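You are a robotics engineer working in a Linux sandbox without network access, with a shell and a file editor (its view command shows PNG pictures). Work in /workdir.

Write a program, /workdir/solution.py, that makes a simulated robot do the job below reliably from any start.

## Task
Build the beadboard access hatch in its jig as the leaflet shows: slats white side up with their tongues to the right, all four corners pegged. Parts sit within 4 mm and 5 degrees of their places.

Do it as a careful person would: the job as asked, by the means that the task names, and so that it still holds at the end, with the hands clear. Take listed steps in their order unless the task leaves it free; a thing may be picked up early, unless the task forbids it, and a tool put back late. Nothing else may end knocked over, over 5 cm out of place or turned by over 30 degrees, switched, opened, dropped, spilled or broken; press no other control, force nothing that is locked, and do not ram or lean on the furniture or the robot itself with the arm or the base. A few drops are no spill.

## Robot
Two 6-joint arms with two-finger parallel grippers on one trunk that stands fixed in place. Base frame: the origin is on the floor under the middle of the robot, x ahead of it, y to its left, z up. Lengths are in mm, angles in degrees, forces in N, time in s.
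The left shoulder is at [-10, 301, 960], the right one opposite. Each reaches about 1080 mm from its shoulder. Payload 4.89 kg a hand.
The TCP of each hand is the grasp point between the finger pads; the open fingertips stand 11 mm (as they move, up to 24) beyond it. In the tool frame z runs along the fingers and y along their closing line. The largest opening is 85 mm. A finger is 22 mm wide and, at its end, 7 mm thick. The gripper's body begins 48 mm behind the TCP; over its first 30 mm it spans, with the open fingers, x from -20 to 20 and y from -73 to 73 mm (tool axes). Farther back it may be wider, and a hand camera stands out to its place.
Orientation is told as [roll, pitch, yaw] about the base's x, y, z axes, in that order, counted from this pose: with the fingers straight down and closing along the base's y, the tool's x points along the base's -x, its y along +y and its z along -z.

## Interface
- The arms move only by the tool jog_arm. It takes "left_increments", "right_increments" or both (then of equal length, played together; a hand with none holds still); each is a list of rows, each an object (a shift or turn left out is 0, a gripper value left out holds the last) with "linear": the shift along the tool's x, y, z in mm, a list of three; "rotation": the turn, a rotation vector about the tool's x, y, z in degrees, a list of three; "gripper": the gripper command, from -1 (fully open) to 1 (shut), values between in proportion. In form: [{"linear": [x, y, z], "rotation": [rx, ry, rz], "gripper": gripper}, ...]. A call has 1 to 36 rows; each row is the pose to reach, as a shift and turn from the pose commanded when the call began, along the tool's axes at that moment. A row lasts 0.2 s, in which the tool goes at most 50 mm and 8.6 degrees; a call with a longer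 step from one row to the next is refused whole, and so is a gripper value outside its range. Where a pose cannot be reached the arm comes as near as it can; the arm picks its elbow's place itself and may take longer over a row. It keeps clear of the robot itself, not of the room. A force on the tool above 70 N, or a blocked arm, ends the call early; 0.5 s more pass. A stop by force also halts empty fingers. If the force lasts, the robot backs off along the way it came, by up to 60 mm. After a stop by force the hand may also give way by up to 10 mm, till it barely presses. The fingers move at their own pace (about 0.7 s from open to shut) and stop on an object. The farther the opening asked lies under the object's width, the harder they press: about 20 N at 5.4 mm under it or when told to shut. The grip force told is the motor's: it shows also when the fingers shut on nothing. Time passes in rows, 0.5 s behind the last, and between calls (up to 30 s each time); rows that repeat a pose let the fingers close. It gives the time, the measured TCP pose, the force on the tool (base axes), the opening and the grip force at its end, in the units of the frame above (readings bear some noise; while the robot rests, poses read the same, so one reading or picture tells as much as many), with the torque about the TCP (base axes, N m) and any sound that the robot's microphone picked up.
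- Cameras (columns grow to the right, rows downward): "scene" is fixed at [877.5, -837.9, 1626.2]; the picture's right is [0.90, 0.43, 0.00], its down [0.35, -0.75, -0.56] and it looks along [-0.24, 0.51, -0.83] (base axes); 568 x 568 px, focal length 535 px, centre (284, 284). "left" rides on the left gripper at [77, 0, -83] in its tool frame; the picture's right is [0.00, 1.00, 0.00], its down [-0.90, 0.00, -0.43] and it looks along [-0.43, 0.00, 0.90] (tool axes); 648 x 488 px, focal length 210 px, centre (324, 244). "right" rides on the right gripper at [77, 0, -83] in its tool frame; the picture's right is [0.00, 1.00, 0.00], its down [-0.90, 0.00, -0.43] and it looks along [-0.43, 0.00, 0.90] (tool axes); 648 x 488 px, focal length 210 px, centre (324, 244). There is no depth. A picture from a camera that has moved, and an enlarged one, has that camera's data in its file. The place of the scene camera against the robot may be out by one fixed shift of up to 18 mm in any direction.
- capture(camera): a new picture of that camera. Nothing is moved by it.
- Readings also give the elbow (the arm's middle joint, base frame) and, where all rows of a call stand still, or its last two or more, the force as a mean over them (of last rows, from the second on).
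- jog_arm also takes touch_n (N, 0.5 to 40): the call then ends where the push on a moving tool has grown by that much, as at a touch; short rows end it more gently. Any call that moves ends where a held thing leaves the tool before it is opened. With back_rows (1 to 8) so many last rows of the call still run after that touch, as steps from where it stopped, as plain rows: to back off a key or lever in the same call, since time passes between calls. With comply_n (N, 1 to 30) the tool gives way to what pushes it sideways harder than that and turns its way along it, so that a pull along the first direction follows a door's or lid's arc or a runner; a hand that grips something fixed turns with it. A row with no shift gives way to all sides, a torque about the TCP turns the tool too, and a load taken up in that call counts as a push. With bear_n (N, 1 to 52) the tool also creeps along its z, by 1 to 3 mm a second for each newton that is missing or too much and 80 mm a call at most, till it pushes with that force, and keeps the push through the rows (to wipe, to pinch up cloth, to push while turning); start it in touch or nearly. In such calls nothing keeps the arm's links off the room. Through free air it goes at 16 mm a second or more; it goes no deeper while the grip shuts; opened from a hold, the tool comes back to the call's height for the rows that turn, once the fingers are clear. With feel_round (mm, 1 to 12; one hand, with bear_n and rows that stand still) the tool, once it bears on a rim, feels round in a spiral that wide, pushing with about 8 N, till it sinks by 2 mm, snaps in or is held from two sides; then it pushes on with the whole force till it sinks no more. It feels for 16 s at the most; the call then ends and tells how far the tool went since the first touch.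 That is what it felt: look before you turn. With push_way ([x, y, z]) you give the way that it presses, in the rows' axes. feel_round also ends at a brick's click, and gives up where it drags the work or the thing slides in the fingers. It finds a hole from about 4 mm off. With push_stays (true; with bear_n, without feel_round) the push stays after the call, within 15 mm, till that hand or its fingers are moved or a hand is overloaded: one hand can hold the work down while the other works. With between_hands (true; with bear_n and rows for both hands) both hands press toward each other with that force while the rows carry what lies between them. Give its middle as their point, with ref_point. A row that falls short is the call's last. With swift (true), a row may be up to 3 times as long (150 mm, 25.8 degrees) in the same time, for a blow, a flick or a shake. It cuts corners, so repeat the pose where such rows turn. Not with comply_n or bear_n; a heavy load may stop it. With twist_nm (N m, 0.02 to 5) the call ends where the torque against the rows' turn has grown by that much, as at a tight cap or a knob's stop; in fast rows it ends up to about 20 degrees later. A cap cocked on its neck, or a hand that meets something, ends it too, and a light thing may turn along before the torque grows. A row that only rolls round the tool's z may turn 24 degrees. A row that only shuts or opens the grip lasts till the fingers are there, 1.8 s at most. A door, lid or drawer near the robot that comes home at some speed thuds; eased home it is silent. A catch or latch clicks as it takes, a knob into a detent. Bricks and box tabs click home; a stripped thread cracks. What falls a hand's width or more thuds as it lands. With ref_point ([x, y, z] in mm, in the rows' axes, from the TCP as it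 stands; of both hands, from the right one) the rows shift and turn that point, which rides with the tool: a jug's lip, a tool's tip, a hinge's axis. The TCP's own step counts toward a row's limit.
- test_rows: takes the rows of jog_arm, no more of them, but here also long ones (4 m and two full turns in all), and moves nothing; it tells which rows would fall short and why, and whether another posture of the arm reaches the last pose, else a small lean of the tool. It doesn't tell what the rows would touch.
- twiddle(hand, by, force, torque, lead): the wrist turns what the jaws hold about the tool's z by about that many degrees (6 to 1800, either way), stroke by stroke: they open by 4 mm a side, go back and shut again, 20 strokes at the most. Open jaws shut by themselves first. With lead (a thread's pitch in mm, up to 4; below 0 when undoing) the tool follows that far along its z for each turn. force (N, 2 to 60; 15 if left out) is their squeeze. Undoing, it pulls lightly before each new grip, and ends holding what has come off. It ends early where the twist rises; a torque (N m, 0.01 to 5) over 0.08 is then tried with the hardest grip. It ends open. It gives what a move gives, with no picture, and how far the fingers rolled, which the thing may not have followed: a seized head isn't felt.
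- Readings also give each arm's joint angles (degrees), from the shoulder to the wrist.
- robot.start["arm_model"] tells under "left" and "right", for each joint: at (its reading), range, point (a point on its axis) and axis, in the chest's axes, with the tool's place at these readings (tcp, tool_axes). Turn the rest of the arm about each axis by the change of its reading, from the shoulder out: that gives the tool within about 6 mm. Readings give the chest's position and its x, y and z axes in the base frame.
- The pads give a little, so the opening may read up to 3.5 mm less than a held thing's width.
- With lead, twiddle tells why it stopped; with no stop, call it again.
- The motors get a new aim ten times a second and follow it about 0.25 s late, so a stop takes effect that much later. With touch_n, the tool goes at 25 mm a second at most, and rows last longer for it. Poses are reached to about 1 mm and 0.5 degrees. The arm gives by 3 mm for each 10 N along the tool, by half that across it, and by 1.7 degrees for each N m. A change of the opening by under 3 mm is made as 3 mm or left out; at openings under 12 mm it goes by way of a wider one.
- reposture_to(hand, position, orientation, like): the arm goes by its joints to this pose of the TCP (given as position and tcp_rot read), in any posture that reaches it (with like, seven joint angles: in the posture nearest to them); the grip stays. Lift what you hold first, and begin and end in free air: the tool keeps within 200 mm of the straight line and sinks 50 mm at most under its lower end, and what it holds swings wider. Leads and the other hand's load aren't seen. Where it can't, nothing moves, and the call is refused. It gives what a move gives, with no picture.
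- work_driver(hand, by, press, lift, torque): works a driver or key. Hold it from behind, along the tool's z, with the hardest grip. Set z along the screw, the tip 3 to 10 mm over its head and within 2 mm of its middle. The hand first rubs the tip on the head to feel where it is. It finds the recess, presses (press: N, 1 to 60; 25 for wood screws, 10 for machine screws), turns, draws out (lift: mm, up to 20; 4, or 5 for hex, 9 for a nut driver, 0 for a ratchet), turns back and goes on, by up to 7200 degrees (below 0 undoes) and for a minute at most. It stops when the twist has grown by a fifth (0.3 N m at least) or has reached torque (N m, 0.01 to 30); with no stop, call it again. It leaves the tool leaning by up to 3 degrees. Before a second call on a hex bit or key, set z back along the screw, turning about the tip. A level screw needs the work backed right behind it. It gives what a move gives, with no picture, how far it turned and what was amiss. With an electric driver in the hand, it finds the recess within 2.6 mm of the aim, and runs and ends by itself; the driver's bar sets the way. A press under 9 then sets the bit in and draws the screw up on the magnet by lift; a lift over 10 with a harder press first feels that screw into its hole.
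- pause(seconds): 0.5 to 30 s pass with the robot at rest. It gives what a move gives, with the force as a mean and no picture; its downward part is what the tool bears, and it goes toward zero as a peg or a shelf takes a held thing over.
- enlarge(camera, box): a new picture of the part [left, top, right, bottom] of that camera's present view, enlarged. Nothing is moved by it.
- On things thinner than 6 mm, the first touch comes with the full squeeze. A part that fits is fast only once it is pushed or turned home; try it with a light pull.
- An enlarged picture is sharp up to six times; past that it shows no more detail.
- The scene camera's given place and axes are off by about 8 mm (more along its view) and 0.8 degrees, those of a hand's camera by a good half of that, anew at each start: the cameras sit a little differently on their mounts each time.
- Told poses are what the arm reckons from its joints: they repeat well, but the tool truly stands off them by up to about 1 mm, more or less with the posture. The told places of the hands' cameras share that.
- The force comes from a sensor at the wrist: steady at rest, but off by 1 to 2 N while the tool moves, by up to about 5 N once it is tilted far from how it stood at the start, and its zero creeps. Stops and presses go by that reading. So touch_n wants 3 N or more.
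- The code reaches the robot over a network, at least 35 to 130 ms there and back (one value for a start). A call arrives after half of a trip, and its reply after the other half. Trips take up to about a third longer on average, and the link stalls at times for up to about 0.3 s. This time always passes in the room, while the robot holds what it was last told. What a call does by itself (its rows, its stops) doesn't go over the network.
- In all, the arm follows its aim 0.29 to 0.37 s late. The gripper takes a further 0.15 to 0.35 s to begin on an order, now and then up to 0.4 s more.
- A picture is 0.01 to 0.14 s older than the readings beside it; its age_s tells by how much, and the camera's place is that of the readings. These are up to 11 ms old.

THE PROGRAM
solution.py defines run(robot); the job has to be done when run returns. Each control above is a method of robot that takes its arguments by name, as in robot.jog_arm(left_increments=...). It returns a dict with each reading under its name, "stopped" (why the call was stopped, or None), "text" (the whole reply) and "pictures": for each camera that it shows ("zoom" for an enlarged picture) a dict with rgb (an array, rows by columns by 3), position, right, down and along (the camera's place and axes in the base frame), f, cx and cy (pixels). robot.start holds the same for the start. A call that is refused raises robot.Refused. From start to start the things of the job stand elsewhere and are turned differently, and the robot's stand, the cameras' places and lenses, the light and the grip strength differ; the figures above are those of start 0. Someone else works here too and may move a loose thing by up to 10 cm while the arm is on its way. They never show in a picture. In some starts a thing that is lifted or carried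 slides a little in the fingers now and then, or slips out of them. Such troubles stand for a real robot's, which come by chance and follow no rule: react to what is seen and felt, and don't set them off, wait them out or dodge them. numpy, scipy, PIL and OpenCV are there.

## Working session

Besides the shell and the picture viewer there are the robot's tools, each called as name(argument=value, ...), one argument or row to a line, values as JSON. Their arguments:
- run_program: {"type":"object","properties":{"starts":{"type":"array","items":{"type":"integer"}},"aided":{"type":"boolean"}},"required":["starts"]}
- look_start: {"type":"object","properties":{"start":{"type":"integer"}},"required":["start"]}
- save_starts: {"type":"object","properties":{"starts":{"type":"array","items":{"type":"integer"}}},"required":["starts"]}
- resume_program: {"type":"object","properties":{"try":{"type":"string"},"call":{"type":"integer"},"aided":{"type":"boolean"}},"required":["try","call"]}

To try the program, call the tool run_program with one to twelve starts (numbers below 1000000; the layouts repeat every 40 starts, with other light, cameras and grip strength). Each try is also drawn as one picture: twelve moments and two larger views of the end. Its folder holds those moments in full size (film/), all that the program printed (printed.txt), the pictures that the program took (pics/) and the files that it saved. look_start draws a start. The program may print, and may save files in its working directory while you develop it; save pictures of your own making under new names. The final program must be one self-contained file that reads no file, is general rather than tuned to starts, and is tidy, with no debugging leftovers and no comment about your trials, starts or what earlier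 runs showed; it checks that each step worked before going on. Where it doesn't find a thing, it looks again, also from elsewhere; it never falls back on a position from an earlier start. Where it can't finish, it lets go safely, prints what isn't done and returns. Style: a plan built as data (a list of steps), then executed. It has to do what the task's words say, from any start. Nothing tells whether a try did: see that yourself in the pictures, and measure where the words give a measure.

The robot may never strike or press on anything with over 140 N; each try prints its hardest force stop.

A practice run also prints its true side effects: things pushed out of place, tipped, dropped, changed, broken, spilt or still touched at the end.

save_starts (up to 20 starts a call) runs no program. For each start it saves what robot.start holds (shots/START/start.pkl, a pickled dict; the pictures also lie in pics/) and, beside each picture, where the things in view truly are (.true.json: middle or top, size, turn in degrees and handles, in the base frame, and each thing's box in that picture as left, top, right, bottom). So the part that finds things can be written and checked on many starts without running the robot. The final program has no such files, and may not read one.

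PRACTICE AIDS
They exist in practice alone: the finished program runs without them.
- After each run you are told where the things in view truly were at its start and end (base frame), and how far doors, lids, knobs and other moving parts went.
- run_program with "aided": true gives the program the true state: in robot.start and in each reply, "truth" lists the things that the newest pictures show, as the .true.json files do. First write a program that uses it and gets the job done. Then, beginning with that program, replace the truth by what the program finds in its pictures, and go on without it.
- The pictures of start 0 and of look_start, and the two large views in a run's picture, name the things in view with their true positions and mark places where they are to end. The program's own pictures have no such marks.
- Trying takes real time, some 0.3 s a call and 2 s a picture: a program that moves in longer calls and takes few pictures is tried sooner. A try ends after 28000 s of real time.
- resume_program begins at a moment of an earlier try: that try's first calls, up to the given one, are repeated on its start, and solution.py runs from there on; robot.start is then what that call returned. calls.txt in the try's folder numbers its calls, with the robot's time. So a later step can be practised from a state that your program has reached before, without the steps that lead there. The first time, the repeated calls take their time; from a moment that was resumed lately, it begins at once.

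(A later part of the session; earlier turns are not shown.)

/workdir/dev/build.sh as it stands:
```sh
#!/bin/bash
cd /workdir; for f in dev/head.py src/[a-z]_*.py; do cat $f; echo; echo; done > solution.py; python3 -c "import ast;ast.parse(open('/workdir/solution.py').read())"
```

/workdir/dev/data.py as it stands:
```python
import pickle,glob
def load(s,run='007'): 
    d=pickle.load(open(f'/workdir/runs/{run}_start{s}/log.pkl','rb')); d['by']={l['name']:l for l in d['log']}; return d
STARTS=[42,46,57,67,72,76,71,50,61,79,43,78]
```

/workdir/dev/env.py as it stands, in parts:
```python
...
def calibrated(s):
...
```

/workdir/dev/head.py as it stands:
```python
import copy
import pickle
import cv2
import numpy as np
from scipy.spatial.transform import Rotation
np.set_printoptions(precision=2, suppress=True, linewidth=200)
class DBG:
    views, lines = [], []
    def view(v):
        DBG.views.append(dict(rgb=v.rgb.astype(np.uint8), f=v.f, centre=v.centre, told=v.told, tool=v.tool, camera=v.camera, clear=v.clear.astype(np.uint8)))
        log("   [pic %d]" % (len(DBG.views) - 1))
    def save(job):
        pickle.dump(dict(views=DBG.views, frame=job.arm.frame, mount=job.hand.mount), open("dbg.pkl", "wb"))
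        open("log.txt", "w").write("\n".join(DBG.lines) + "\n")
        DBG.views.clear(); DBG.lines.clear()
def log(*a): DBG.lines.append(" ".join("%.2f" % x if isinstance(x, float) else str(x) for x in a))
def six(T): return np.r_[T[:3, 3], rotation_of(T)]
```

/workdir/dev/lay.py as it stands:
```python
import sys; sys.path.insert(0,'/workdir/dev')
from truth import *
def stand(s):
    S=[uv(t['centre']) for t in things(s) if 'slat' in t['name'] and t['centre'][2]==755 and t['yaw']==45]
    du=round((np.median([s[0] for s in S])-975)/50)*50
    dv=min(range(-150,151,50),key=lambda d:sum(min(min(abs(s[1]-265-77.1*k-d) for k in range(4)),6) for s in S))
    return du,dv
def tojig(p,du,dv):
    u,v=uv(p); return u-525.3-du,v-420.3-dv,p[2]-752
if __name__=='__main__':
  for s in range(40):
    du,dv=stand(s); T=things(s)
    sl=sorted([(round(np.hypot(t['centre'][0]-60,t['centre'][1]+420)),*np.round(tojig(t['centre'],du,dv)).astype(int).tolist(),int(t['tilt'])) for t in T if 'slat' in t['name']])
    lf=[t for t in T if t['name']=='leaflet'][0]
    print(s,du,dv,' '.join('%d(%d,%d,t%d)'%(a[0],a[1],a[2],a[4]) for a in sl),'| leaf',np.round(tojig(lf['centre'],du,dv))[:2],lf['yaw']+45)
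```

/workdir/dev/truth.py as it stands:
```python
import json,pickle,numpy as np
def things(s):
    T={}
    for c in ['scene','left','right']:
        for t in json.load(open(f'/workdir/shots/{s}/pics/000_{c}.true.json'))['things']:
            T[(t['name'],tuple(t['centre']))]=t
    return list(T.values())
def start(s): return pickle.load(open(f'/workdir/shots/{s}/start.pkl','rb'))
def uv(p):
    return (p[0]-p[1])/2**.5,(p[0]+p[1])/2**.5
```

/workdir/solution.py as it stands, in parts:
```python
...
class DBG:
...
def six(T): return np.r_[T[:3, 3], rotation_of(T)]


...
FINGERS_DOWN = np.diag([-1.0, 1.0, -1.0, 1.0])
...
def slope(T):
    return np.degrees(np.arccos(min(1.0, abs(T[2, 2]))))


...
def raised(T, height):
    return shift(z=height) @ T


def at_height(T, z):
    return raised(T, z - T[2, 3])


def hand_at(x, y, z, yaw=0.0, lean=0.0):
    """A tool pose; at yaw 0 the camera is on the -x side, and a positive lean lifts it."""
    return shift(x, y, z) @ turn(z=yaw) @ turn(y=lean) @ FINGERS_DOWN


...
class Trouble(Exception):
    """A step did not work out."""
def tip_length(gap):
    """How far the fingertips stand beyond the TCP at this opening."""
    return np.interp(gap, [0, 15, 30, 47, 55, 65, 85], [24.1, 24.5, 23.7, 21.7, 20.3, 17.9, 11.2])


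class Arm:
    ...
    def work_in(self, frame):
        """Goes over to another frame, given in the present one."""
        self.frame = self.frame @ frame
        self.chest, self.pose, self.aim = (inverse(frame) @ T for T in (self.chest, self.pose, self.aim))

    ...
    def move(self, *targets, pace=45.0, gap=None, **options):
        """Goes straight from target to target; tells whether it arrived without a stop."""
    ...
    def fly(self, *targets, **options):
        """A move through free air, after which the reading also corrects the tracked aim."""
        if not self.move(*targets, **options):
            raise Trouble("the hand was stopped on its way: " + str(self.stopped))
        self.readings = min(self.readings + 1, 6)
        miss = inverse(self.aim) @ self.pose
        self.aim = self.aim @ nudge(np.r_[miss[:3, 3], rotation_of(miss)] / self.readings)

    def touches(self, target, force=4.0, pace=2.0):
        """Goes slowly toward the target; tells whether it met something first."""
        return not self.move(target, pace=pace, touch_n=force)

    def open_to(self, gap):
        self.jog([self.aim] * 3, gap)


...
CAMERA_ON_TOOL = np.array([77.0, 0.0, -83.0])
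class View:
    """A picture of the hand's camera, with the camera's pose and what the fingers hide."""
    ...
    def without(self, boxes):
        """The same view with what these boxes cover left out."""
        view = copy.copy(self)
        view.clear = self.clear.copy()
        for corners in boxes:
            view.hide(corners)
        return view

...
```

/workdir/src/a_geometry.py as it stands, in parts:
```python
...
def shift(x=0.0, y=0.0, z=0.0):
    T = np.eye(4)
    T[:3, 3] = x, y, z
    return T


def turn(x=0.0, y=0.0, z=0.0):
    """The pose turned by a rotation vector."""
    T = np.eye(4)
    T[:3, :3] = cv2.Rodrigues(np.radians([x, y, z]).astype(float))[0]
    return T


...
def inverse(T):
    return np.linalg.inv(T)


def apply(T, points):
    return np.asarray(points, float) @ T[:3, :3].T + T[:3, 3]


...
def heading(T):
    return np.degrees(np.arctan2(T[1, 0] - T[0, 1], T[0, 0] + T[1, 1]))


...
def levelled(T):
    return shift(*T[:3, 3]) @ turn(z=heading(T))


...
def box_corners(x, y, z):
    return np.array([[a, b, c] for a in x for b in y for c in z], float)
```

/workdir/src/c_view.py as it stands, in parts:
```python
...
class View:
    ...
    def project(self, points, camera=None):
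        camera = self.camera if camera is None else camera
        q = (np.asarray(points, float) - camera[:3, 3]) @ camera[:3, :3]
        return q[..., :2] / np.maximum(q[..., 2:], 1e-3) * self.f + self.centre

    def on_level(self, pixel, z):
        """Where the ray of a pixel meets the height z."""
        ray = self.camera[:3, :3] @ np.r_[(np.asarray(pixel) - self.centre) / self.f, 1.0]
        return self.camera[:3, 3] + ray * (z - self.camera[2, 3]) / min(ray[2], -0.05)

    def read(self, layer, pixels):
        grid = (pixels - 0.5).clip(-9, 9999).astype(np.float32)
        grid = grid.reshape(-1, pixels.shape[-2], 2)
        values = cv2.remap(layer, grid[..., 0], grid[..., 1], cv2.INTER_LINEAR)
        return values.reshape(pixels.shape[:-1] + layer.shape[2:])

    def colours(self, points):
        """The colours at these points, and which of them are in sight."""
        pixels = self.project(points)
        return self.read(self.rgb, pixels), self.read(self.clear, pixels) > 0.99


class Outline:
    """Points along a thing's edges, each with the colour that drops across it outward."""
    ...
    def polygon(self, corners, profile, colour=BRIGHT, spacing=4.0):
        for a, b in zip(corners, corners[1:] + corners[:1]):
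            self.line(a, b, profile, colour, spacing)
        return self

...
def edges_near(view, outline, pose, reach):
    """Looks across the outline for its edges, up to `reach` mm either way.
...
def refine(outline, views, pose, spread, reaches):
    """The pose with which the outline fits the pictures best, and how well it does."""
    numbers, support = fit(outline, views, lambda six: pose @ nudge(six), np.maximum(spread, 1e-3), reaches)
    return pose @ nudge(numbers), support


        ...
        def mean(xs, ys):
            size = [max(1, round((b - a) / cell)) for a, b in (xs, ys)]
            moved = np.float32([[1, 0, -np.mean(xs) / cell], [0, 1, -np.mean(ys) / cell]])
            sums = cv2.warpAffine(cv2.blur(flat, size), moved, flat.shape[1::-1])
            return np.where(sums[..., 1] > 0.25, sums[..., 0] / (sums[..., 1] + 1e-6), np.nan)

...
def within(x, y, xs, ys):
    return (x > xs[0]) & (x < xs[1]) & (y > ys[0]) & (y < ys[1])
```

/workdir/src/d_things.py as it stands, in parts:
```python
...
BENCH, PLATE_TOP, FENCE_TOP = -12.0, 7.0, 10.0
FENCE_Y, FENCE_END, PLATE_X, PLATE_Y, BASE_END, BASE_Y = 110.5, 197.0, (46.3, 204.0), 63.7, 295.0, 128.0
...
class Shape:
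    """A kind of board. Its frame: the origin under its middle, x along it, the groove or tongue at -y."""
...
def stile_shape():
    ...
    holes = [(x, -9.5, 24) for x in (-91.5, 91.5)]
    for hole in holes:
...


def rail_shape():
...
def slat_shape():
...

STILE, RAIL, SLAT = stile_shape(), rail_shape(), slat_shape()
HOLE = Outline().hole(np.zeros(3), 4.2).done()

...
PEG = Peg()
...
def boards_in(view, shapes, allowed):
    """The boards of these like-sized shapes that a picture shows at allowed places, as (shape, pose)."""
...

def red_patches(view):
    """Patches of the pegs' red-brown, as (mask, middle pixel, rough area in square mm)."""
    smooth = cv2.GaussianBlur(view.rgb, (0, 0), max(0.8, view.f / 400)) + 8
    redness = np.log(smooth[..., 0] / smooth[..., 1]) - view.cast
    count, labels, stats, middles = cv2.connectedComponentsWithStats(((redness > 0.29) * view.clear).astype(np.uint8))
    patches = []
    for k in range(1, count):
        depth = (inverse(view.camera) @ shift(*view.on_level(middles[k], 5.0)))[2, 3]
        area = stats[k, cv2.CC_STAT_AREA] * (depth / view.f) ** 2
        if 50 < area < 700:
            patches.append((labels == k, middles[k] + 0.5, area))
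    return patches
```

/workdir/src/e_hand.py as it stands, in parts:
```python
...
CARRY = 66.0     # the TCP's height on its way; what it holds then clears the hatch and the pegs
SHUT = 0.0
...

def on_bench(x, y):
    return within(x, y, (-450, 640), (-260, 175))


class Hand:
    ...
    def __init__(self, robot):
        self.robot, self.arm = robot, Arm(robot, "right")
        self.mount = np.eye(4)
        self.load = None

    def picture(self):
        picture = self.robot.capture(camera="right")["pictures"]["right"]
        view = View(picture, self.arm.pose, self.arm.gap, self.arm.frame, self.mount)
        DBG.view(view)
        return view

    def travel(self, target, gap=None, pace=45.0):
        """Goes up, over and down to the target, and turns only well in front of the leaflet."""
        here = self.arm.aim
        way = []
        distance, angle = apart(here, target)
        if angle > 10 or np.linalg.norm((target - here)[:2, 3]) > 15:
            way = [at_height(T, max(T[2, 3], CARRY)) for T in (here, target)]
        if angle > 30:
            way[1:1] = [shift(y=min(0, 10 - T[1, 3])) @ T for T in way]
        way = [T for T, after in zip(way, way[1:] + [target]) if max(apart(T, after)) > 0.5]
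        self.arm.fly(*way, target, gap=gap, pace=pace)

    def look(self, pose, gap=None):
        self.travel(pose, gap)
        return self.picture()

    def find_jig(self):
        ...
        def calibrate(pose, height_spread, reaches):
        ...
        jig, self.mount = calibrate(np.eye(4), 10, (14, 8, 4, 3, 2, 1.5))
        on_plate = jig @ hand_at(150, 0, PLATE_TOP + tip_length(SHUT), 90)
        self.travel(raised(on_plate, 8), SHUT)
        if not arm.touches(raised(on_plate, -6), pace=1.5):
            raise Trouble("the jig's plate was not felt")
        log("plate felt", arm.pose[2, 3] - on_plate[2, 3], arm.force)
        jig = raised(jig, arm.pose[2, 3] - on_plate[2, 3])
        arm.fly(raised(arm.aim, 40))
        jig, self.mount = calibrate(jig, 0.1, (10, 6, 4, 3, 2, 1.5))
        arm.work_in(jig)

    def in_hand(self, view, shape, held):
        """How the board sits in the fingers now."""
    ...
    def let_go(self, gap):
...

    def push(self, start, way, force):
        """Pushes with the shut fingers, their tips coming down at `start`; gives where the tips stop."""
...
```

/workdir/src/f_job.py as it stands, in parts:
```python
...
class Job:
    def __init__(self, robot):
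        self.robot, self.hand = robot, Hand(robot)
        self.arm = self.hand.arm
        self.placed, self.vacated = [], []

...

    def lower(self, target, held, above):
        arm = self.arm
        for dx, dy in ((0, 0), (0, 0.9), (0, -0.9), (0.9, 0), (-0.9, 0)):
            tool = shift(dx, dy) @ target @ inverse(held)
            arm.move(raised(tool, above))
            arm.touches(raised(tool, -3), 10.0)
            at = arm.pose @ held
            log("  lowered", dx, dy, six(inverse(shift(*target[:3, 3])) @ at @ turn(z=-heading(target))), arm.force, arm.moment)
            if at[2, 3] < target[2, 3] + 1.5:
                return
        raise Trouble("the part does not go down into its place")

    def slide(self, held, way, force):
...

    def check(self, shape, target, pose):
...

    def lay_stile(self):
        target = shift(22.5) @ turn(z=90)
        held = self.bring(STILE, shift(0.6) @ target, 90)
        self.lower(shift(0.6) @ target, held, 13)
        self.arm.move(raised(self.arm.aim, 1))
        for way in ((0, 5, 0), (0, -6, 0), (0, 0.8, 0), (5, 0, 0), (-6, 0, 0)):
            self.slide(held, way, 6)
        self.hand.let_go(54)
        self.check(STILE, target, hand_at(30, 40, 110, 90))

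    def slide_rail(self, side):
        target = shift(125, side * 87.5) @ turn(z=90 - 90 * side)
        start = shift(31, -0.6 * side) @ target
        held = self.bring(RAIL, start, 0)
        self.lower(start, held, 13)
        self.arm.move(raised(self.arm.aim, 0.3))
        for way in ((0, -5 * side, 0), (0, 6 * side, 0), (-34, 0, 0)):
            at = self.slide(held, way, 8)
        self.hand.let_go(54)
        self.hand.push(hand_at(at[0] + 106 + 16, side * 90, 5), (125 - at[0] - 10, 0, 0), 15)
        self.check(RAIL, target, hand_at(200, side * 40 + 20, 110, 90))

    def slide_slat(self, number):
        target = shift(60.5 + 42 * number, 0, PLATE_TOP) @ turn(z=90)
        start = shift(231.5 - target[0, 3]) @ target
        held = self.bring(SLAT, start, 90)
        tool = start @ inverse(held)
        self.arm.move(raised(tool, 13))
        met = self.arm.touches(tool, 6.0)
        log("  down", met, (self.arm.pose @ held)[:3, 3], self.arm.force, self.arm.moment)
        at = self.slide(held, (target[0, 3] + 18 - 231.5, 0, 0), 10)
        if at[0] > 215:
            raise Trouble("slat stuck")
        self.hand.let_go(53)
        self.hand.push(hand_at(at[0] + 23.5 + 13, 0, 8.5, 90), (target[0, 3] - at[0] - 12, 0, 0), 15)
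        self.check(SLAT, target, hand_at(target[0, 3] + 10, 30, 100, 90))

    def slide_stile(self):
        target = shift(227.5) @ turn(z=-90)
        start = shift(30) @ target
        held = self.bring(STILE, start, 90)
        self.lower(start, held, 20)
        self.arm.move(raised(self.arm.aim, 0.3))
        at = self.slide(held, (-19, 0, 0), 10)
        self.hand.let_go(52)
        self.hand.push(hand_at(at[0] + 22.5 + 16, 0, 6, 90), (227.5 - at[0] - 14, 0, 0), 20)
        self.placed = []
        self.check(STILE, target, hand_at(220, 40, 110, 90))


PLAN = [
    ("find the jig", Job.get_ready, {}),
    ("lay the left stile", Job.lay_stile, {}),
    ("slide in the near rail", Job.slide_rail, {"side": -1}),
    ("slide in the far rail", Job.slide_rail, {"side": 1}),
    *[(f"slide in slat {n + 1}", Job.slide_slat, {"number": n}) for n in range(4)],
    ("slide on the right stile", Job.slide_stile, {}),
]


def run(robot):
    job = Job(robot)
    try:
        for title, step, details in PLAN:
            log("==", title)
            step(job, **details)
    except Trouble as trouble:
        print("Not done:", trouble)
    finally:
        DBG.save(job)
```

View /tmp/m.png

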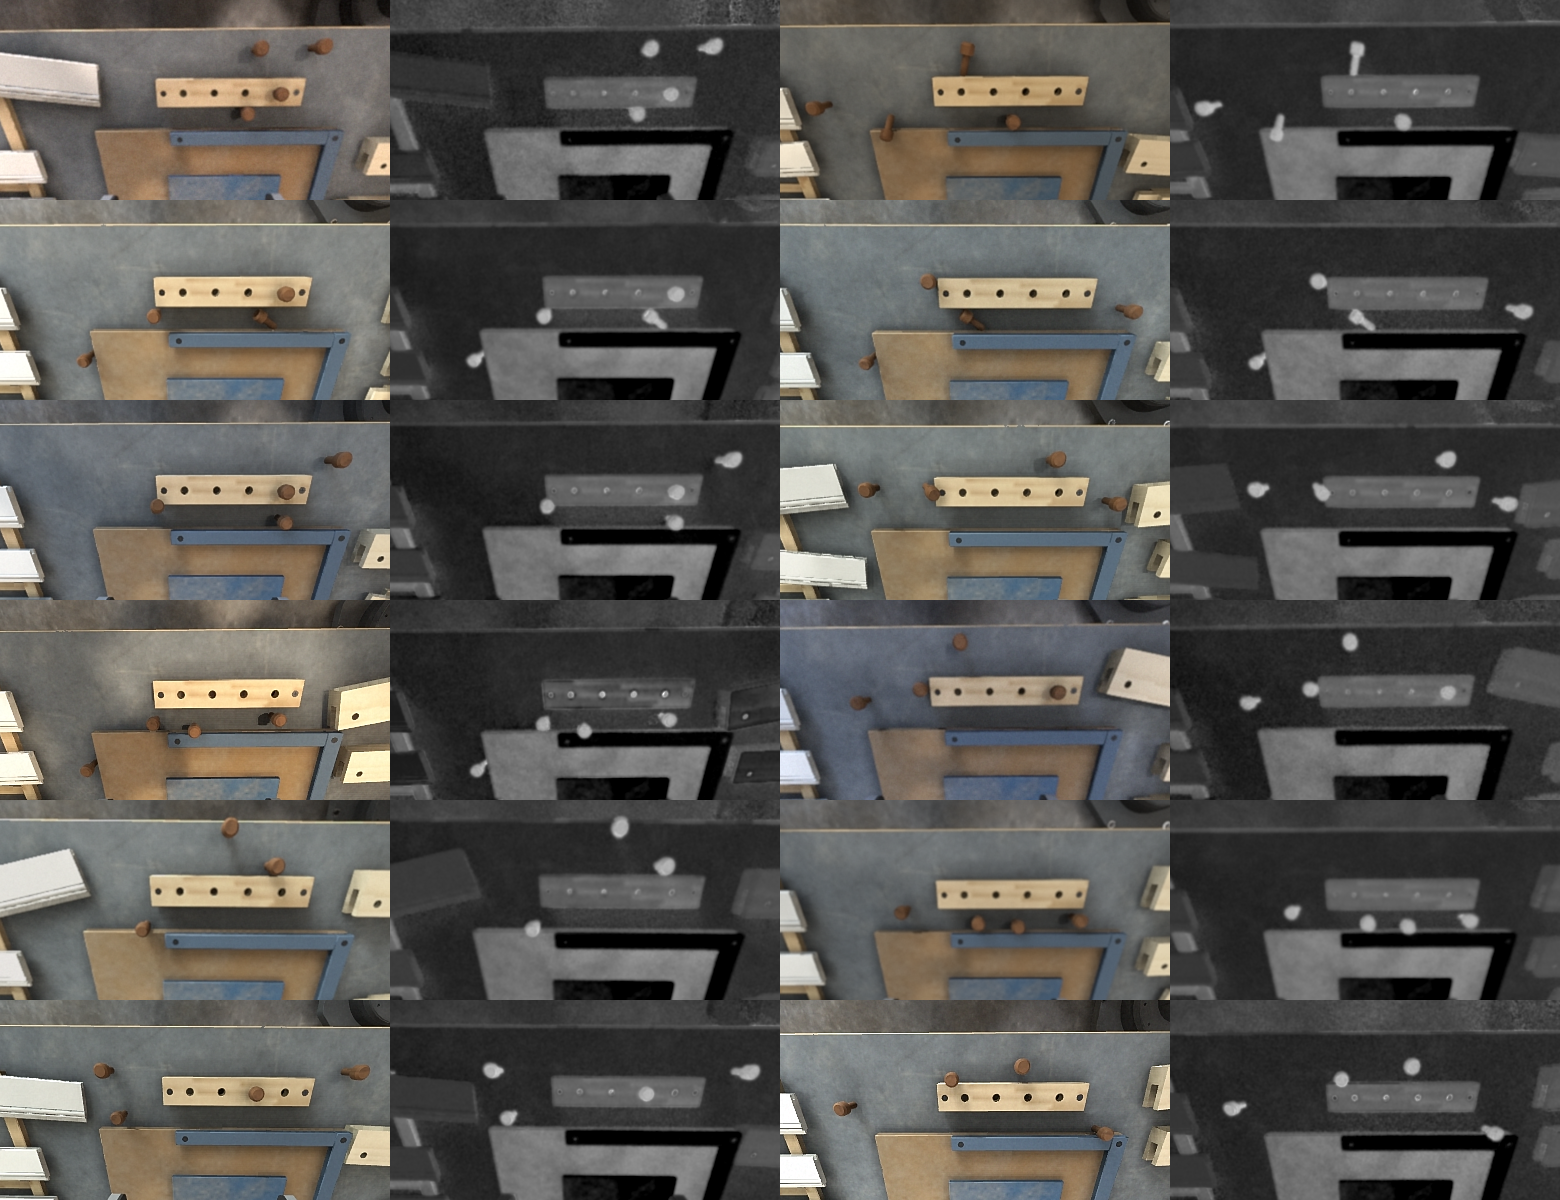

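```bash
cd /workdir && python3 - <<'E'
p='src/d_things.py'; s=open(p).read()
s=s[:s.index('def red_patches')]+'''def redness(colours):
    return np.log((colours[..., 0] + 8) / (colours[..., 1] + 8))


def floor_redness(views):
    """How red the jig's brown floor looks in this light; the pegs are redder."""
    points = box_corners(range(215, 290, 10), range(-110, 111, 10), (0,))
    return np.median(np.concatenate([redness(colours[seen]) for colours, seen in (v.colours(points) for v in views)]))


def peg_patches(view, floor):
    """Patches of the pegs' colour and size, as (mask, middle pixel)."""
    red = redness(cv2.GaussianBlur(view.rgb, (0, 0), max(0.8, view.f / 500))) > floor + 0.07
    count, labels, stats, middles = cv2.connectedComponentsWithStats((red * view.clear).astype(np.uint8))
    patches = []
    for k in range(1, count):
        depth = apply(inverse(view.camera), view.on_level(middles[k], 5.0))[2]
        if 45 < stats[k, cv2.CC_STAT_AREA] * (depth / view.f) ** 2 < 900:
            patches.append((labels == k, middles[k] + 0.5))
    return patches


def meeting_point(views, pixels):
    """The point nearest to the rays of these pixels."""
    A, b = np.zeros((3, 3)), np.zeros(3)
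    for view, pixel in zip(views, pixels):
        ray = view.on_level(pixel, 0.0) - view.camera[:3, 3]
        across = np.eye(3) - np.outer(ray, ray) / (ray @ ray)
        A, b = A + across, b + across @ view.camera[:3, 3]
    return np.linalg.solve(A, b)


def read_peg(views, near, floor):
    """The pose of the peg that these close views show near a point, or None."""
    patches = [min(peg_patches(view, floor), key=lambda p: np.linalg.norm(p[1] - view.project(near)), default=None)
               for view in views]
    if any(patch is None for patch in patches):
        return None
    middle = meeting_point(views, [pixel for _, pixel in patches])

    def overlap(pose):
        return np.mean([PEG.overlap(view, mask, pose) for view, (mask, _) in zip(views, patches)])

    attitudes = [(0, 0), (0, 180), *((yaw, tilt) for tilt in (25, 55, 85, 120) for yaw in range(0, 360, 24))]
    guesses = [shift(*middle) @ turn(z=yaw) @ turn(y=tilt) @ shift(z=4) for yaw, tilt in attitudes]
    fits = [refine(PEG, views, guess, (5, 5, 5, 25, 25, 0), (5, 4, 3, 2, 1.2))[0]
            for guess in sorted(guesses, key=overlap)[-4:]]
    pose = max(fits, key=overlap)
    log("  peg read", pose[:3, 3], "axis", pose[:3, 2], "overlap", overlap(pose))
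    return pose if overlap(pose) > 0.6 else None
'''
s=s.replace('''STILE, RAIL, SLAT = stile_shape(), rail_shape(), slat_shape()
''','''def block_shape():
    outline = Outline().polygon([(-85, -15), (85, -15), (85, 15), (-85, 15)], [(0, 17)])
    screws = [((x, 0, 17), (x, 10, 17)) for x in (-76, 76)]
    return Shape("peg block", (170, 30, 17), outline, screws, -1.0, 0.0, (BENCH,))


STILE, RAIL, SLAT, BLOCK = stile_shape(), rail_shape(), slat_shape(), block_shape()
''')
open(p,'w').write(s)
E
cd dev; cat > t5.py <<'E'
from env import *
from lay import *
for s in STARTS[:6]:
    d,J,x,sup,V=calibrated(s); v=V['pegs']
    F=boards_in(v,[BLOCK],lambda x,y:within(x,y,(-100,350),(-260,-135)))
    fl=floor_redness([V['cal%d'%k] for k in range(4)])
    print(s,[(p[:3,3],round(heading(p),1)) for _,p in F],round(fl,2),[v.on_level(m,10)[:2].round().tolist() for _,m in peg_patches(v,fl)])
    if F:
        p=levelled(F[0][1]); p[2,3]=-12
        pts,n,pix,st,sc=edges_near(v,BLOCK.outline,p,5); m=((pix-v.project(apply(p,pts)))*n).sum(1)/sc
        print('    ends',np.median(m[pts[:,0]>84]).round(1),np.median(m[pts[:,0]<-84]).round(1),'sides',np.median(m[pts[:,1]>14.9]).round(1),np.median(m[pts[:,1]<-14.9]).round(1))
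P=[]
for s in range(40):
    du,dv=stand(s)
    for t in things(s):
        if 'peg' in t['name']:
            p=np.array(tojig(t['centre'],du,dv)); P.append(p)
            if t['tilt'] or p[1]>-125 or p[1]<-235: print(s,p.round(),t['tilt'],end=' | ')
P=np.array(P); print(P.min(0),P.max(0))
E
python3 t5.py
```

```text
42 [(array([ 124.72, -174.31,  -10.36]), np.float64(179.6))] 0.23 [[31.0, -220.0], [96.0, -218.0], [67.0, -173.0], [103.0, -151.0], [695.0, 170.0], [-726.0, 634.0]]
    ends 0.4 0.4 sides 0.8 0.6
46 [(array([ 125.34, -174.  ,  -10.58]), np.float64(179.9))] 0.22 [[173.0, -209.0], [344.0, -158.0], [268.0, -130.0], [119.0, -140.0], [662.0, 153.0], [312.0, 152.0]]
    ends 0.2 0.4 sides 0.9 0.4
57 [(array([ 147.07, -174.6 ,   -7.99]), np.float64(-179.9))] 0.18 [[68.0, -172.0], [212.0, -149.0], [88.0, -146.0], [303.0, -95.0], [310.0, 159.0], [678.0, 172.0]]
    ends -4.3 5.0 sides 0.6 0.9
67 [(array([ 125.35, -173.81,   -9.97]), np.float64(179.9))] 0.15 [[219.0, -186.0], [-3.0, -156.0], [176.0, -147.0], [302.0, -94.0], [663.0, 149.0]]
    ends 0.5 0.3 sides 0.9 0.4
72 [(array([ 125.38, -174.58,   -9.99]), np.float64(179.7))] 0.16 [[16.0, -204.0], [67.0, -172.0], [210.0, -157.0], [61.0, -138.0], [91.0, -104.0]]
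    ends 0.1 0.1 sides 0.6 0.6
76 [(array([ 125.58, -174.18,   -9.86]), np.float64(179.6))] 0.15 [[81.0, -207.0], [283.0, -178.0], [213.0, -175.0], [6.0, -162.0]]
    ends 0.5 -0.8 sides 0.9 0.3
6 [ 173. -206.   -5.] 83 | 6 [ 269. -132.    1.] 48 | 7 [ 321. -106.    5.] 0 | 13 [-46. -88.   5.] 0 | 17 [  78. -141.   -6.] 81 | 17 [301. -96.   5.] 0 | 20 [ 329. -120.    5.] 0 | 21 [-27. -25.   5.] 0 | 24 [326. -99.   5.] 0 | 27 [ 172. -141.   -6.] 81 | 27 [300. -95.   5.] 0 | 28 [327. -91.   5.] 0 | 31 [302. -83.   5.] 0 | 32 [ 213. -154.    4.] 28 | 36 [ 216. -177.    4.] 28 | [ -51.33 -230.29   -6.  ] [343.94 -25.23  10.  ]
```

```bash
cd /workdir && python3 - <<'E'
p='src/e_hand.py'; s=open(p).read()
s=s.replace('''    def picture(self):
        picture = self.robot.capture(camera="right")["pictures"]["right"]
        view = View(picture, self.arm.pose, self.arm.gap, self.arm.frame, self.mount)
        DBG.view(view)
        return view
''','''    def picture(self):
        picture = self.robot.capture(camera="right")["pictures"]["right"]
        view = View(picture, self.arm.pose, self.arm.gap, self.arm.frame, self.mount)
        self.lens = view, inverse(view.tool) @ view.camera
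        DBG.view(view)
        return view

    def close_up(self, point, radius):
        """An enlarged picture of what lies within a radius of the point."""
        view, seat = self.lens
        camera = self.arm.pose @ seat
        height, width = view.clear.shape
        half = np.clip(radius * view.f / apply(inverse(camera), point)[2], height / 12, height / 2)
        half = np.array([half * width / height, half])
        middle = np.clip(view.project(point, camera), half, [width, height] - half)
        box = [int(round(v)) for v in (*middle - half, *middle + half)]
        picture = self.robot.enlarge(camera="right", box=box)["pictures"]["zoom"]
        view = View(picture, self.arm.pose, self.arm.gap, self.arm.frame, self.mount)
        DBG.view(view)
        return view
''')
s=s.replace('''        jig, self.mount = calibrate(jig, 0.1, (10, 6, 4, 3, 2, 1.5))
        arm.work_in(jig)
''','''        jig, self.mount = calibrate(jig, 0.1, (10, 6, 4, 3, 2, 1.5))
        self.floor_red = floor_redness(views, jig)
        arm.work_in(jig)
''')
s=s.replace("self.load = None\n\n    def picture","self.load = self.lens = self.floor_red = None\n\n    def picture")
s+='''
    def find_peg(self, near):
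        """The pose of the peg near this point, from two close views."""
        yaw = 90 if near[1] < 20 else 0
        over = hand_at(near[0], near[1], CARRY, yaw)
        views = []
        for pose in (over @ shift(x=-CAMERA_ON_TOOL[0]), over):
            self.travel(pose, 60)
            views.append(self.close_up(near, 38))
        pose = read_peg(views, near, self.floor_red)
        if pose is None:
            raise Trouble("the peg is no longer where it was seen")
        return pose

    def take_peg(self, pose, tool, gap):
        """Shuts the fingers on a peg at this tool pose and lifts it; gives its pose in the tool's frame."""
        arm = self.arm
        self.travel(raised(tool, 22), gap)
        if arm.touches(tool, 4.0) and arm.pose[2, 3] > tool[2, 3] + 1.5:
            arm.move(raised(arm.aim, 25))
            raise Trouble("the fingers met something beside the peg")
        arm.open_to(SHUT)
        log("  peg grip", arm.gap, arm.squeeze, arm.force, six(inverse(tool) @ arm.pose))
        if arm.gap < 4:
            arm.open_to(gap)
            arm.move(raised(arm.aim, 25))
            raise Trouble("the fingers did not get the peg")
        held = inverse(arm.pose) @ pose
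        self.load = PEG
        arm.fly(raised(arm.aim, 34), pace=15.0)
        return held

    def peg_in_hand(self, view, held, height_spread=1.5):
        """How the peg sits in the fingers now."""
        across, axis = np.array([0.0, 1.0, 0.0]), held[:3, 2] * [1, 0, 1]
        start = shift(held[0, 3], 0, held[2, 3])
        start[:3, :3] = np.transpose([np.cross(across, axis), across * np.linalg.norm(axis), axis]) / np.linalg.norm(axis)
        pose, support = refine(PEG, [view], view.tool @ start, (1.5, 0.7, height_spread, 1.5, 6, 0), (5, 4, 3, 2, 1.2))
        log("  peg in hand", six(inverse(view.tool @ start) @ pose), round(support, 2), self.arm.gap)
        if support < 0.5:
            raise Trouble("the peg is not in the fingers as it should be")
        return inverse(view.tool) @ pose
'''
s=s.replace('''def on_bench(x, y):
    return within(x, y, (-450, 640), (-260, 175))
''','''PEG_VIEWS = [hand_at(170, -130, 190, 90), hand_at(-10, -50, 190, 90), hand_at(330, -60, 190, 90),
             hand_at(150, 60, 230, 90), hand_at(-180, -60, 220, 90)]


def on_bench(x, y):
    return within(x, y, (-450, 640), (-260, 175)) & ~within(x, y, (290, 640), (145, 175))


def hand_points(gap):
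    """Points on the fingers, gripper, camera and wrist, in the tool's frame."""
    tip, half = tip_length(gap), gap / 2
    fingers = [box_corners(np.linspace(-11, 11, 5), side * np.array([half, half + 7.3 + 0.1 * up]), (tip - up,))
               for side in (-1, 1) for up in (0, 4, 9, 16, 26)]
    knuckles = box_corners((-14, 0, 14), np.linspace(-half - 27, half + 27, 8), (tip - 38,))
    body = box_corners((-38, 0, 38), (-62, -30, 0, 30, 62), (-65, -110))
    camera = CAMERA_ON_TOOL + box_corners((-24, 0, 24), (-24, 0, 24), (-24, 12))
    wrist = box_corners((-60, 0, 60), (-60, 0, 60), (-190, -280))
    return np.vstack([*fingers, knuckles, body, camera, wrist])


def block_of(xs, ys, zs, pose=np.eye(4)):
    """An obstacle: a box, as the pose of its middle and its half sizes."""
    return pose @ shift(*np.mean([xs, ys, zs], 1)), np.diff([xs, ys, zs])[:, 0] / 2


FIXTURES = [
    block_of((-900, 900), (-900, 900), (-99, BENCH)),
    block_of((-18, BASE_END), (-BASE_Y, BASE_Y), (-99, 0)),
    block_of((-18, FENCE_END), (-BASE_Y, BASE_Y), (-99, FENCE_TOP)),
    block_of((0, 250), (-110, 110), (-99, 24)),
    block_of((-260, 300), (0, 200), (0, 330), shift(0, 137, BENCH) @ turn(x=-33)),  # the leaflet, at its nearest
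]


def clearance(tool, gap, obstacles):
    """The least distance between the hand and the obstacles; below zero they meet."""
    points = apply(tool, hand_points(gap))
    least = np.inf
    for pose, half in obstacles:
        beyond = np.abs((points - pose[:3, 3]) @ pose[:3, :3]) - half
        least = min(least, (np.linalg.norm(beyond.clip(0), axis=1) + beyond.max(1).clip(None, 0)).min())
    return least


def head_grips(pose):
    """Ways to hold a peg's head so that it can then be set upright into a hole, as (tool pose, drawback)."""
    head, axis = pose[:3, 3], pose[:3, 2]
    tilt = np.degrees(np.arccos(axis[2]))
    if tilt < 9:
        return [(hand_at(*head, yaw) @ shift(z=3.0 - tip_length(15)), abs(yaw - 90) / 300) for yaw in range(-45, 181, 15)]
    grips = []
    for yaw, sign in ((0, 1), (180, -1)):
        yaw += np.degrees(np.arctan2(axis[1], axis[0]))
        for lean in range(-30, 56, 3):
            angle = abs(tilt - sign * lean)
            for aside in (0.0, 3.0, 6.0) if angle < 43 else ():
                depth = 3.0 + angle / 40
                tool = hand_at(*head, yaw, lean) @ shift(np.sign(lean) * aside, 0, depth - tip_length(15))
                grips.append((tool, angle / 40 + aside / 5 + abs(lean) / 100))
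    return grips
''')
open(p,'w').write(s)
p='src/d_things.py'; s=open(p).read()
s=s.replace("def floor_redness(views):","def floor_redness(views, jig):").replace("points = box_corners(range(215, 290, 10), range(-110, 111, 10), (0,))","points = apply(jig, box_corners(range(215, 290, 10), range(-110, 111, 10), (0,)))")
open(p,'w').write(s)
p='src/f_job.py'; s=open(p).read()
s=s.replace('''        self.arm.move(raised(self.arm.aim, 1))
        for way in ((0, 5, 0), (0, -6, 0), (0, 0.8, 0), (5, 0, 0), (-6, 0, 0)):
            self.slide(held, way, 6)
''','''        self.arm.move(raised(self.arm.aim, 1))
        self.slide(held, (-6, 0, 0), 5)
''')
s=s.replace('''        for way in ((0, -5 * side, 0), (0, 6 * side, 0), (-34, 0, 0)):
            at = self.slide(held, way, 8)
        self.hand.let_go(54)
        self.hand.push(hand_at(at[0] + 106 + 16, side * 90, 5), (125 - at[0] - 10, 0, 0), 15)
''','''        for way in ((0, 6 * side, 0), (-42, 0, 0), (0, -5 * side, 0), (0, 6 * side, 0), (-8, 0, 0)):
            at = self.slide(held, way, 8)
        self.hand.let_go(54)
''')
a=s.index("        self.arm.move(raised(tool, 13))\n        met"); b=s.index("        self.hand.let_go(53)")
s=s[:a]+'''        self.lower(raised(start, -PLATE_TOP), held, 20, 5.0)
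        level = raised(self.arm.pose, PLATE_TOP)
        for dz in (0, -0.7, 0.7):
            self.arm.move(at_height(self.arm.aim, level[2, 3] + dz))
            log("  level", self.arm.pose[2, 3] - level[2, 3], self.arm.force)
            here = self.arm.aim
            at = self.slide(held, (target[0, 3] + 18 - 231.5, 0, 0), 10)
            if at[0] < 215:
                break
            self.arm.move(here)
        else:
            raise Trouble("slat stuck")
'''+s[b:]
s=s.replace("def lower(self, target, held, above):","def lower(self, target, held, above, force=10.0):").replace("arm.touches(raised(tool, -3), 10.0)","arm.touches(raised(tool, -6), force)")
s=s.replace("(target[0, 3] - at[0] - 12, 0, 0), 15)","(target[0, 3] - at[0] - 20, 0, 0), 12)").replace("(227.5 - at[0] - 14, 0, 0), 20)","(227.5 - at[0] - 24, 0, 0), 20)")
s=s.replace('''        self.placed = []
        self.check(STILE, target, hand_at(220, 40, 110, 90))
''','''        self.placed = []
        self.check(STILE, target, hand_at(220, 40, 110, 90))

    def loose_pegs(self):
        """Rough places of the loose pegs in the first view that shows any."""
        for pose in PEG_VIEWS:
            view = self.hand.look(pose, 85)
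            places = [view.on_level(pixel, 8.0) for _, pixel in peg_patches(view, self.hand.floor_red)]
            bare = view.without(box_corners((-13, 13), (-13, 13), (-12, 20)) + place for place in places)
            if self.block is None:
                self.block = next((at for _, at in boards_in(bare, [BLOCK], lambda x, y: within(x, y, (0, 250), (-250, -135)))), None)
                log("  block", self.block if self.block is None else six(self.block))
            places = [p for p in places if on_bench(*p[:2]) and not any(
                np.linalg.norm(view.project(top) - view.project(p)) < 12 for top in self.pegged)]
            if places:
                return sorted(places, key=lambda p: np.linalg.norm(p - view.camera[:3, 3]))
        raise Trouble("no loose peg was found")

    def peg_corner(self, x, y):
        hand, arm = self.hand, self.arm
        places = self.loose_pegs()
        log("  pegs", np.array(places)[:, :2].round().tolist())
        pose = hand.find_peg(places[0])
        obstacles = FIXTURES + [block_of((-11, 11), (-11, 11), (-20, 16), shift(*p)) for p in places[1:]]
        if self.block is not None:
            obstacles.append(block_of((-85, 85), (-15, 15), (-20, 17), at_height(levelled(self.block), BENCH)))
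        options = [(min(clearance(tool, gap, obstacles), 3.0) - drawback + gap / 20, tool, gap)
                   for tool, drawback in head_grips(pose) for gap in (21, 27)]
        merit, tool, gap = max(options, key=lambda o: o[0])
        log("  grip plan", merit, clearance(tool, gap, obstacles), gap, six(tool @ FINGERS_DOWN))
        if slope(pose) < 9:
            pose = shift(*pose[:3, 3])
        held = hand.take_peg(pose, tool, gap)
        hole = np.array([x, y, 24.0])
        miss = 1.5
        for attempt in range(4):
            tool = upright(held, hole + [0, 0, 8], 90)
            hand.travel(tool) if attempt == 0 else arm.fly(tool)
            view = hand.close_up(hole + [0, 0, 14], 30)
            held = hand.peg_in_hand(view, held, miss)
            peg = view.tool @ held
            found, support = refine(HOLE, [view.without([apply(peg, PEG.shank), apply(peg, PEG.head)])], shift(*hole), (2, 2, 0, 0, 0, 0), (3, 3, 2, 1.2))
            log("  hole", found[:3, 3] - hole, support)
            hole = found[:3, 3]
            tool = upright(held, hole, 90)
            arm.move(raised(tool, 2.5))
            log("  at", apply(arm.pose @ held, [0, 0, PEG.tip]) - hole, (arm.pose @ held)[:3, 2])
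            deepest = min(22.0, apply(tool, hand_points(15))[:, 2].min() - 25.5)
            arm.touches(raised(tool, -deepest), 12.0, 1.5)
            tip = apply(arm.pose @ held, [0, 0, PEG.tip]) - hole
            log("  sunk", tip, deepest, arm.force, arm.stopped)
            if tip[2] < -4:
                break
            held, miss = held @ shift(z=-tip[2]), 0.3
        else:
            raise Trouble("the peg does not go into its hole")
        hand.let_go(24)
        top = hand_at(hole[0], hole[1], 36 + tip_length(SHUT), 90)
        hand.travel(raised(top, 26 + tip[2]), SHUT)
        arm.touches(raised(top, -14), 25.0, 1.5)
        log("  pressed", arm.pose[2, 3] - top[2, 3], arm.force, arm.stopped)
        arm.move(raised(arm.aim, 25))
        self.pegged.append(hole + [0, 0, 8])


def upright(held, tip, yaw):
    """The tool's pose, at this yaw, that holds the peg upright with its tip at a point."""
    axis = FINGERS_DOWN[:3, :3] @ held[:3, 2]
    righting = np.cross(axis, [0, 0, 1])
    righting *= np.degrees(np.arccos(axis[2].clip(-1, 1))) / (np.linalg.norm(righting) + 1e-9)
    tool = turn(z=yaw) @ turn(*righting) @ FINGERS_DOWN
    return shift(*tip - apply(tool @ held, [0, 0, PEG.tip])) @ tool
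''')
s=s.replace("self.placed, self.vacated = [], []","self.placed, self.vacated, self.pegged, self.block = [], [], [], None")
s=s.replace('''    ("slide on the right stile", Job.slide_stile, {}),
''','''    ("slide on the right stile", Job.slide_stile, {}),
    *[(f"peg corner {x} {y}", Job.peg_corner, {"x": x, "y": y}) for y in (91.5, -91.5) for x in (32.0, 218.0)],
''')
open(p,'w').write(s)
E
dev/build.sh; python3 -c "exec(open('/workdir/solution.py').read())"
```

```text
(no output)
```

run_program(
  starts=[8],
)

```text
start 8: the program ran to its end; ended at 204 s after 101 calls; force stops 0; side effects: bp slat1 is still touched; picture: runs/010_start8/film.png
truly, at the start (base frame, mm): grooved stile middle [367.0, -41.0, 752.0], turned -129.0 degrees; tenoned rail middle [551.0, 60.0, 752.0], turned 136.0 degrees; grooved stile middle [476.0, -22.0, 752.0], turned 51.0 degrees; tenoned rail middle [620.0, 130.0, 752.0], turned -44.0 degrees; beadboard slat middle [877.0, -502.0, 755.0], turned 45.0 degrees; button peg middle [601.0, -293.0, 757.0], turned -143.0 degrees; beadboard slat middle [931.0, -447.0, 755.0], turned 45.0 degrees; button peg middle [651.0, -338.0, 757.0], turned 95.0 degrees; beadboard slat middle [986.0, -393.0, 755.0], turned 45.0 degrees; button peg middle [773.0, -385.0, 757.0], turned -5.0 degrees; beadboard slat middle [1040.0, -338.0, 755.0], turned 45.0 degrees; button peg middle [704.0, -327.0, 757.0], turned -78.0 degrees; leaflet middle [893.0, 81.0, 873.0], turned -45.0 degrees
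truly, at the end (base frame, mm): grooved stile middle [684.0, -90.0, 764.0], turned -45.0 degrees; tenoned rail middle [694.0, -225.0, 764.0], turned -45.0 degrees; grooved stile middle [476.0, -22.0, 752.0], turned 51.0 degrees; tenoned rail middle [819.0, -100.0, 764.0], turned 135.0 degrees; beadboard slat middle [831.0, -236.0, 763.0], turned -45.0 degrees; button peg middle [601.0, -293.0, 757.0], turned -143.0 degrees; beadboard slat middle [931.0, -447.0, 755.0], turned 45.0 degrees; button peg middle [651.0, -338.0, 757.0], turned 95.0 degrees; beadboard slat middle [986.0, -393.0, 755.0], turned 45.0 degrees; button peg middle [773.0, -385.0, 757.0], turned -5.0 degrees; beadboard slat middle [1040.0, -338.0, 755.0], turned 45.0 degrees; button peg middle [704.0, -327.0, 757.0], turned -78.0 degrees; leaflet middle [893.0, 81.0, 873.0], turned -45.0 degrees; finished sample shelf middle [1209.0, -261.0, 792.0], turned 135.0 degrees
Not done: the part does not go down into its place
```

```bash
cd /workdir && cat runs/010_start8/log.txt | grep -v '\[pic' | cut -c1-220
```

```text
== find the jig
calib [-2.19 -2.52  1.58  0.04 -0.99 -2.72 -3.19 -0.16  0.09 -0.03] 0.99
plate felt 0.27 [0.07 0.07 0.9 ]
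calib [-0.03  0.02 -0.01 -0.02 -1.   -2.64 -3.43 -0.16  0.09 -0.  ] 0.99
== lay the left stile
stile at [-235.81 -190.15  -11.02] 5.50
  hover [-1.15  0.55 -1.12  1.78 -0.17  0.15] 1.00 0.78 z -12.2 slope 0.4
  grip 44.80 33.10 [-0.01 -0.31  0.39] [ 0.34  0.74 -0.13  0.1   0.1   0.14]
  in hand [-0.19  0.4   0.07 -0.28 -0.12  0.05] 1.00 gap 44.80
  in hand [-0.14 -0.01 -0.19 -0.03  0.12  0.1 ] 1.00 gap 44.80
  jig here [-0.46  0.07  0.11  0.   -0.   -0.02] 0.95
  lowered 0 0 [ 0.52  0.2  -0.37  0.2  -0.21  0.01] [-0.21 -0.07 -0.2 ] [ 0.04 -0.01  0.  ]
  slid (-6, 0, 0) True [22.06  0.56  0.23] 90.11 [ 1.2   0.07 -0.7 ] [-0.04 -0.01  0.09]
  check [-0.51  0.67 -0.  ] 0.03 1.00
== slide in the near rail
rail at [-177.64   11.69  -11.77] 1.01
  hover [-0.66  0.16 -0.79 -0.74 -1.43 -0.17] 0.98 0.87 z -12.5 slope 0.4
  grip 44.80 32.80 [-0.16 -0.22  0.53] [0.27 0.22 0.28 0.1  0.2  0.22]
  in hand [-0.08 -0.34 -0.13 -0.04 -0.01 -0.01] 1.00 gap 44.80
  in hand [-0.35  0.02  0.27 -0.26  0.13 -0.18] 1.00 gap 44.80
  jig here [-0.09 -0.54 -0.07 -0.   -0.   -0.02] 1.00
  lowered 0 0 [ 0.05  0.48 -0.31  0.2  -0.22  0.04] [ 0.07 -0.64  0.2 ] [ 0.09 -0.04 -0.01]
  slid (0, -6, 0) True [156.55 -88.45   0.09] 179.94 [-0.57  0.14  1.1 ] [0.02 0.18 0.02]
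  slid (-42, 0, 0) True [124.64 -88.39  -0.1 ] 179.94 [ 1.98 -0.42 -0.9 ] [ 0.06 -0.05  0.06]
  slid (0, 5, 0) True [124.58 -86.28  -0.21] -179.86 [-0.14 -1.7  -0.7 ] [ 0.   -0.04 -0.02]
  slid (0, -6, 0) True [124.65 -88.38  -0.31] 179.94 [0.14 1.13 0.4 ] [ 0.01  0.05 -0.02]
  slid (-8, 0, 0) True [124.71 -88.38  -0.2 ] 179.94 [ 1.06 -0.21 -0.7 ] [ 0.05 -0.01  0.01]
  check [-0.54 -0.96 -0.  ] 0.01 1.00
== slide in the far rail
rail at [-178.92  110.13  -11.99] -179.04
  hover [ 0.1  -0.47 -0.51 -0.06  0.6  -0.25] 0.98 0.86 z -12.5 slope 0.7
  grip 44.80 32.80 [-0.19 -0.42  0.27] [-0.39 -0.1  -0.07  0.3   0.    0.09]
  in hand [ 0.49 -0.38 -0.07  0.14 -0.01  0.01] 1.00 gap 44.80
  in hand [ 0.4  -0.12 -3.17 -0.27 -0.45 -0.05] 1.00 gap 44.80
  jig here [0. 0. 0. 0. 0. 0.] 0.00
  lowered 0 0 [ 0.48  1.    0.57  0.58 -0.36  0.06] [ 0.14 -0.42  0.2 ] [-0.    0.07  0.03]
  slid (0, 6, 0) True [156.62  87.77   0.57] 0.06 [-0.28 -1.98  0.  ] [-0.    0.03 -0.06]
  slid (-42, 0, 0) True [124.65  87.77   0.77] 0.06 [ 1.27  0.14 -1.3 ] [ 0.01 -0.04  0.  ]
  slid (0, -5, 0) True [124.52  85.99   0.57] -0.14 [ 1.13  1.56 -1.  ] [ 0.01 -0.02 -0.03]
  slid (0, 6, 0) True [124.8   87.71   0.57] 0.06 [-0.14 -1.7  -1.1 ] [ 0.02 -0.01  0.03]
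  slid (-8, 0, 0) True [124.44  87.71   0.97] 0.06 [ 1.06 -0.64 -1.7 ] [ 0.05 -0.13  0.  ]
  check [-0.52  0.37  0.  ] 0.11 0.99
== slide in slat 1
slat at [ 449.49 -154.05   -0.47] 179.94
  hover [-0.87  1.06 -1.72 -1.09  0.83  0.09] 1.00 0.27 z -2.2 slope 0.9
  grip 47.20 32.80 [-0.15 -0.23  0.21] [-0.26 -0.22 -0.27  0.2   0.2  -0.17]
  in hand [-0.31 -0.21 -0.16  0.04  0.16  0.17] 0.97 gap 47.20
  in hand [ 0.13 -0.23  0.06  0.05  0.03 -0.1 ] 1.00 gap 47.20
  jig here [-0.25 -0.15  0.01 -0.   -0.    0.02] 0.89
  lowered 0 0 [ 0.77  0.04  4.13  0.01 -0.21 -0.  ] [ 1.06 -0.07 -0.3 ] [0.02 0.01 0.  ]
  lowered 0 0.90 [-0.83  1.09 13.43  0.51 -0.11  0.2 ] [ 0.07  0.07 -0.2 ] [-0.04  0.02 -0.01]
  lowered 0 -0.90 [ 1.63 -1.31  3.33  0.01 -0.41  0.1 ] [ 2.76 -0.07 -1.5 ] [-0.01 -0.04 -0.03]
  lowered 0.90 0 [ 0.52  0.32  4.63  0.01 -0.31  0.2 ] [ 1.7  -0.14  0.1 ] [ 0.03  0.07 -0.01]
  lowered -0.90 0 [-1.64 -0.25  5.43  0.01 -0.21  0.2 ] [ 0.   -0.42  0.8 ] [0.06 0.01 0.  ]
```

```bash
cd /workdir && sed -i 's/231\.5/238.5/g; s/for way in ((0, 6 \* side, 0), (-42, 0, 0), (0, -5 \* side, 0), (0, 6 \* side, 0), (-8, 0, 0)):/for way in ((0, 6 * side, 0), (-42, 0, 0)):/' src/f_job.py && dev/build.sh
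```

```text
(no output)
```

run_program(
  starts=[8],
)

```text
start 8: the program ran to its end; ended at 460 s after 231 calls; force stops 0; side effects: bp peg2 is still touched; picture: runs/011_start8/film.png
truly, at the start (base frame, mm): grooved stile middle [367.0, -41.0, 752.0], turned -129.0 degrees; tenoned rail middle [551.0, 60.0, 752.0], turned 136.0 degrees; grooved stile middle [476.0, -22.0, 752.0], turned 51.0 degrees; tenoned rail middle [620.0, 130.0, 752.0], turned -44.0 degrees; beadboard slat middle [877.0, -502.0, 755.0], turned 45.0 degrees; button peg middle [601.0, -293.0, 757.0], turned -143.0 degrees; beadboard slat middle [931.0, -447.0, 755.0], turned 45.0 degrees; button peg middle [651.0, -338.0, 757.0], turned 95.0 degrees; beadboard slat middle [986.0, -393.0, 755.0], turned 45.0 degrees; button peg middle [773.0, -385.0, 757.0], turned -5.0 degrees; beadboard slat middle [1040.0, -338.0, 755.0], turned 45.0 degrees; button peg middle [704.0, -327.0, 757.0], turned -78.0 degrees; leaflet middle [893.0, 81.0, 873.0], turned -45.0 degrees
truly, at the end (base frame, mm): grooved stile middle [684.0, -90.0, 764.0], turned -45.0 degrees; tenoned rail middle [694.0, -224.0, 764.0], turned -45.0 degrees; grooved stile middle [837.0, -241.0, 764.0], turned 129.0 degrees; tenoned rail middle [819.0, -100.0, 764.0], turned 135.0 degrees; beadboard slat middle [711.0, -116.0, 764.0], turned -45.0 degrees; button peg middle [601.0, -293.0, 757.0], turned -143.0 degrees; beadboard slat middle [741.0, -146.0, 764.0], turned -45.0 degrees; button peg middle [756.0, -32.0, 800.0], turned 95.0 degrees; beadboard slat middle [771.0, -176.0, 764.0], turned -45.0 degrees; button peg middle [773.0, -385.0, 757.0], turned -5.0 degrees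; beadboard slat middle [801.0, -206.0, 764.0], turned -45.0 degrees; button peg middle [704.0, -327.0, 757.0], turned -78.0 degrees; leaflet middle [893.0, 81.0, 873.0], turned -45.0 degrees
Not done: the peg is not in the fingers as it should be
```

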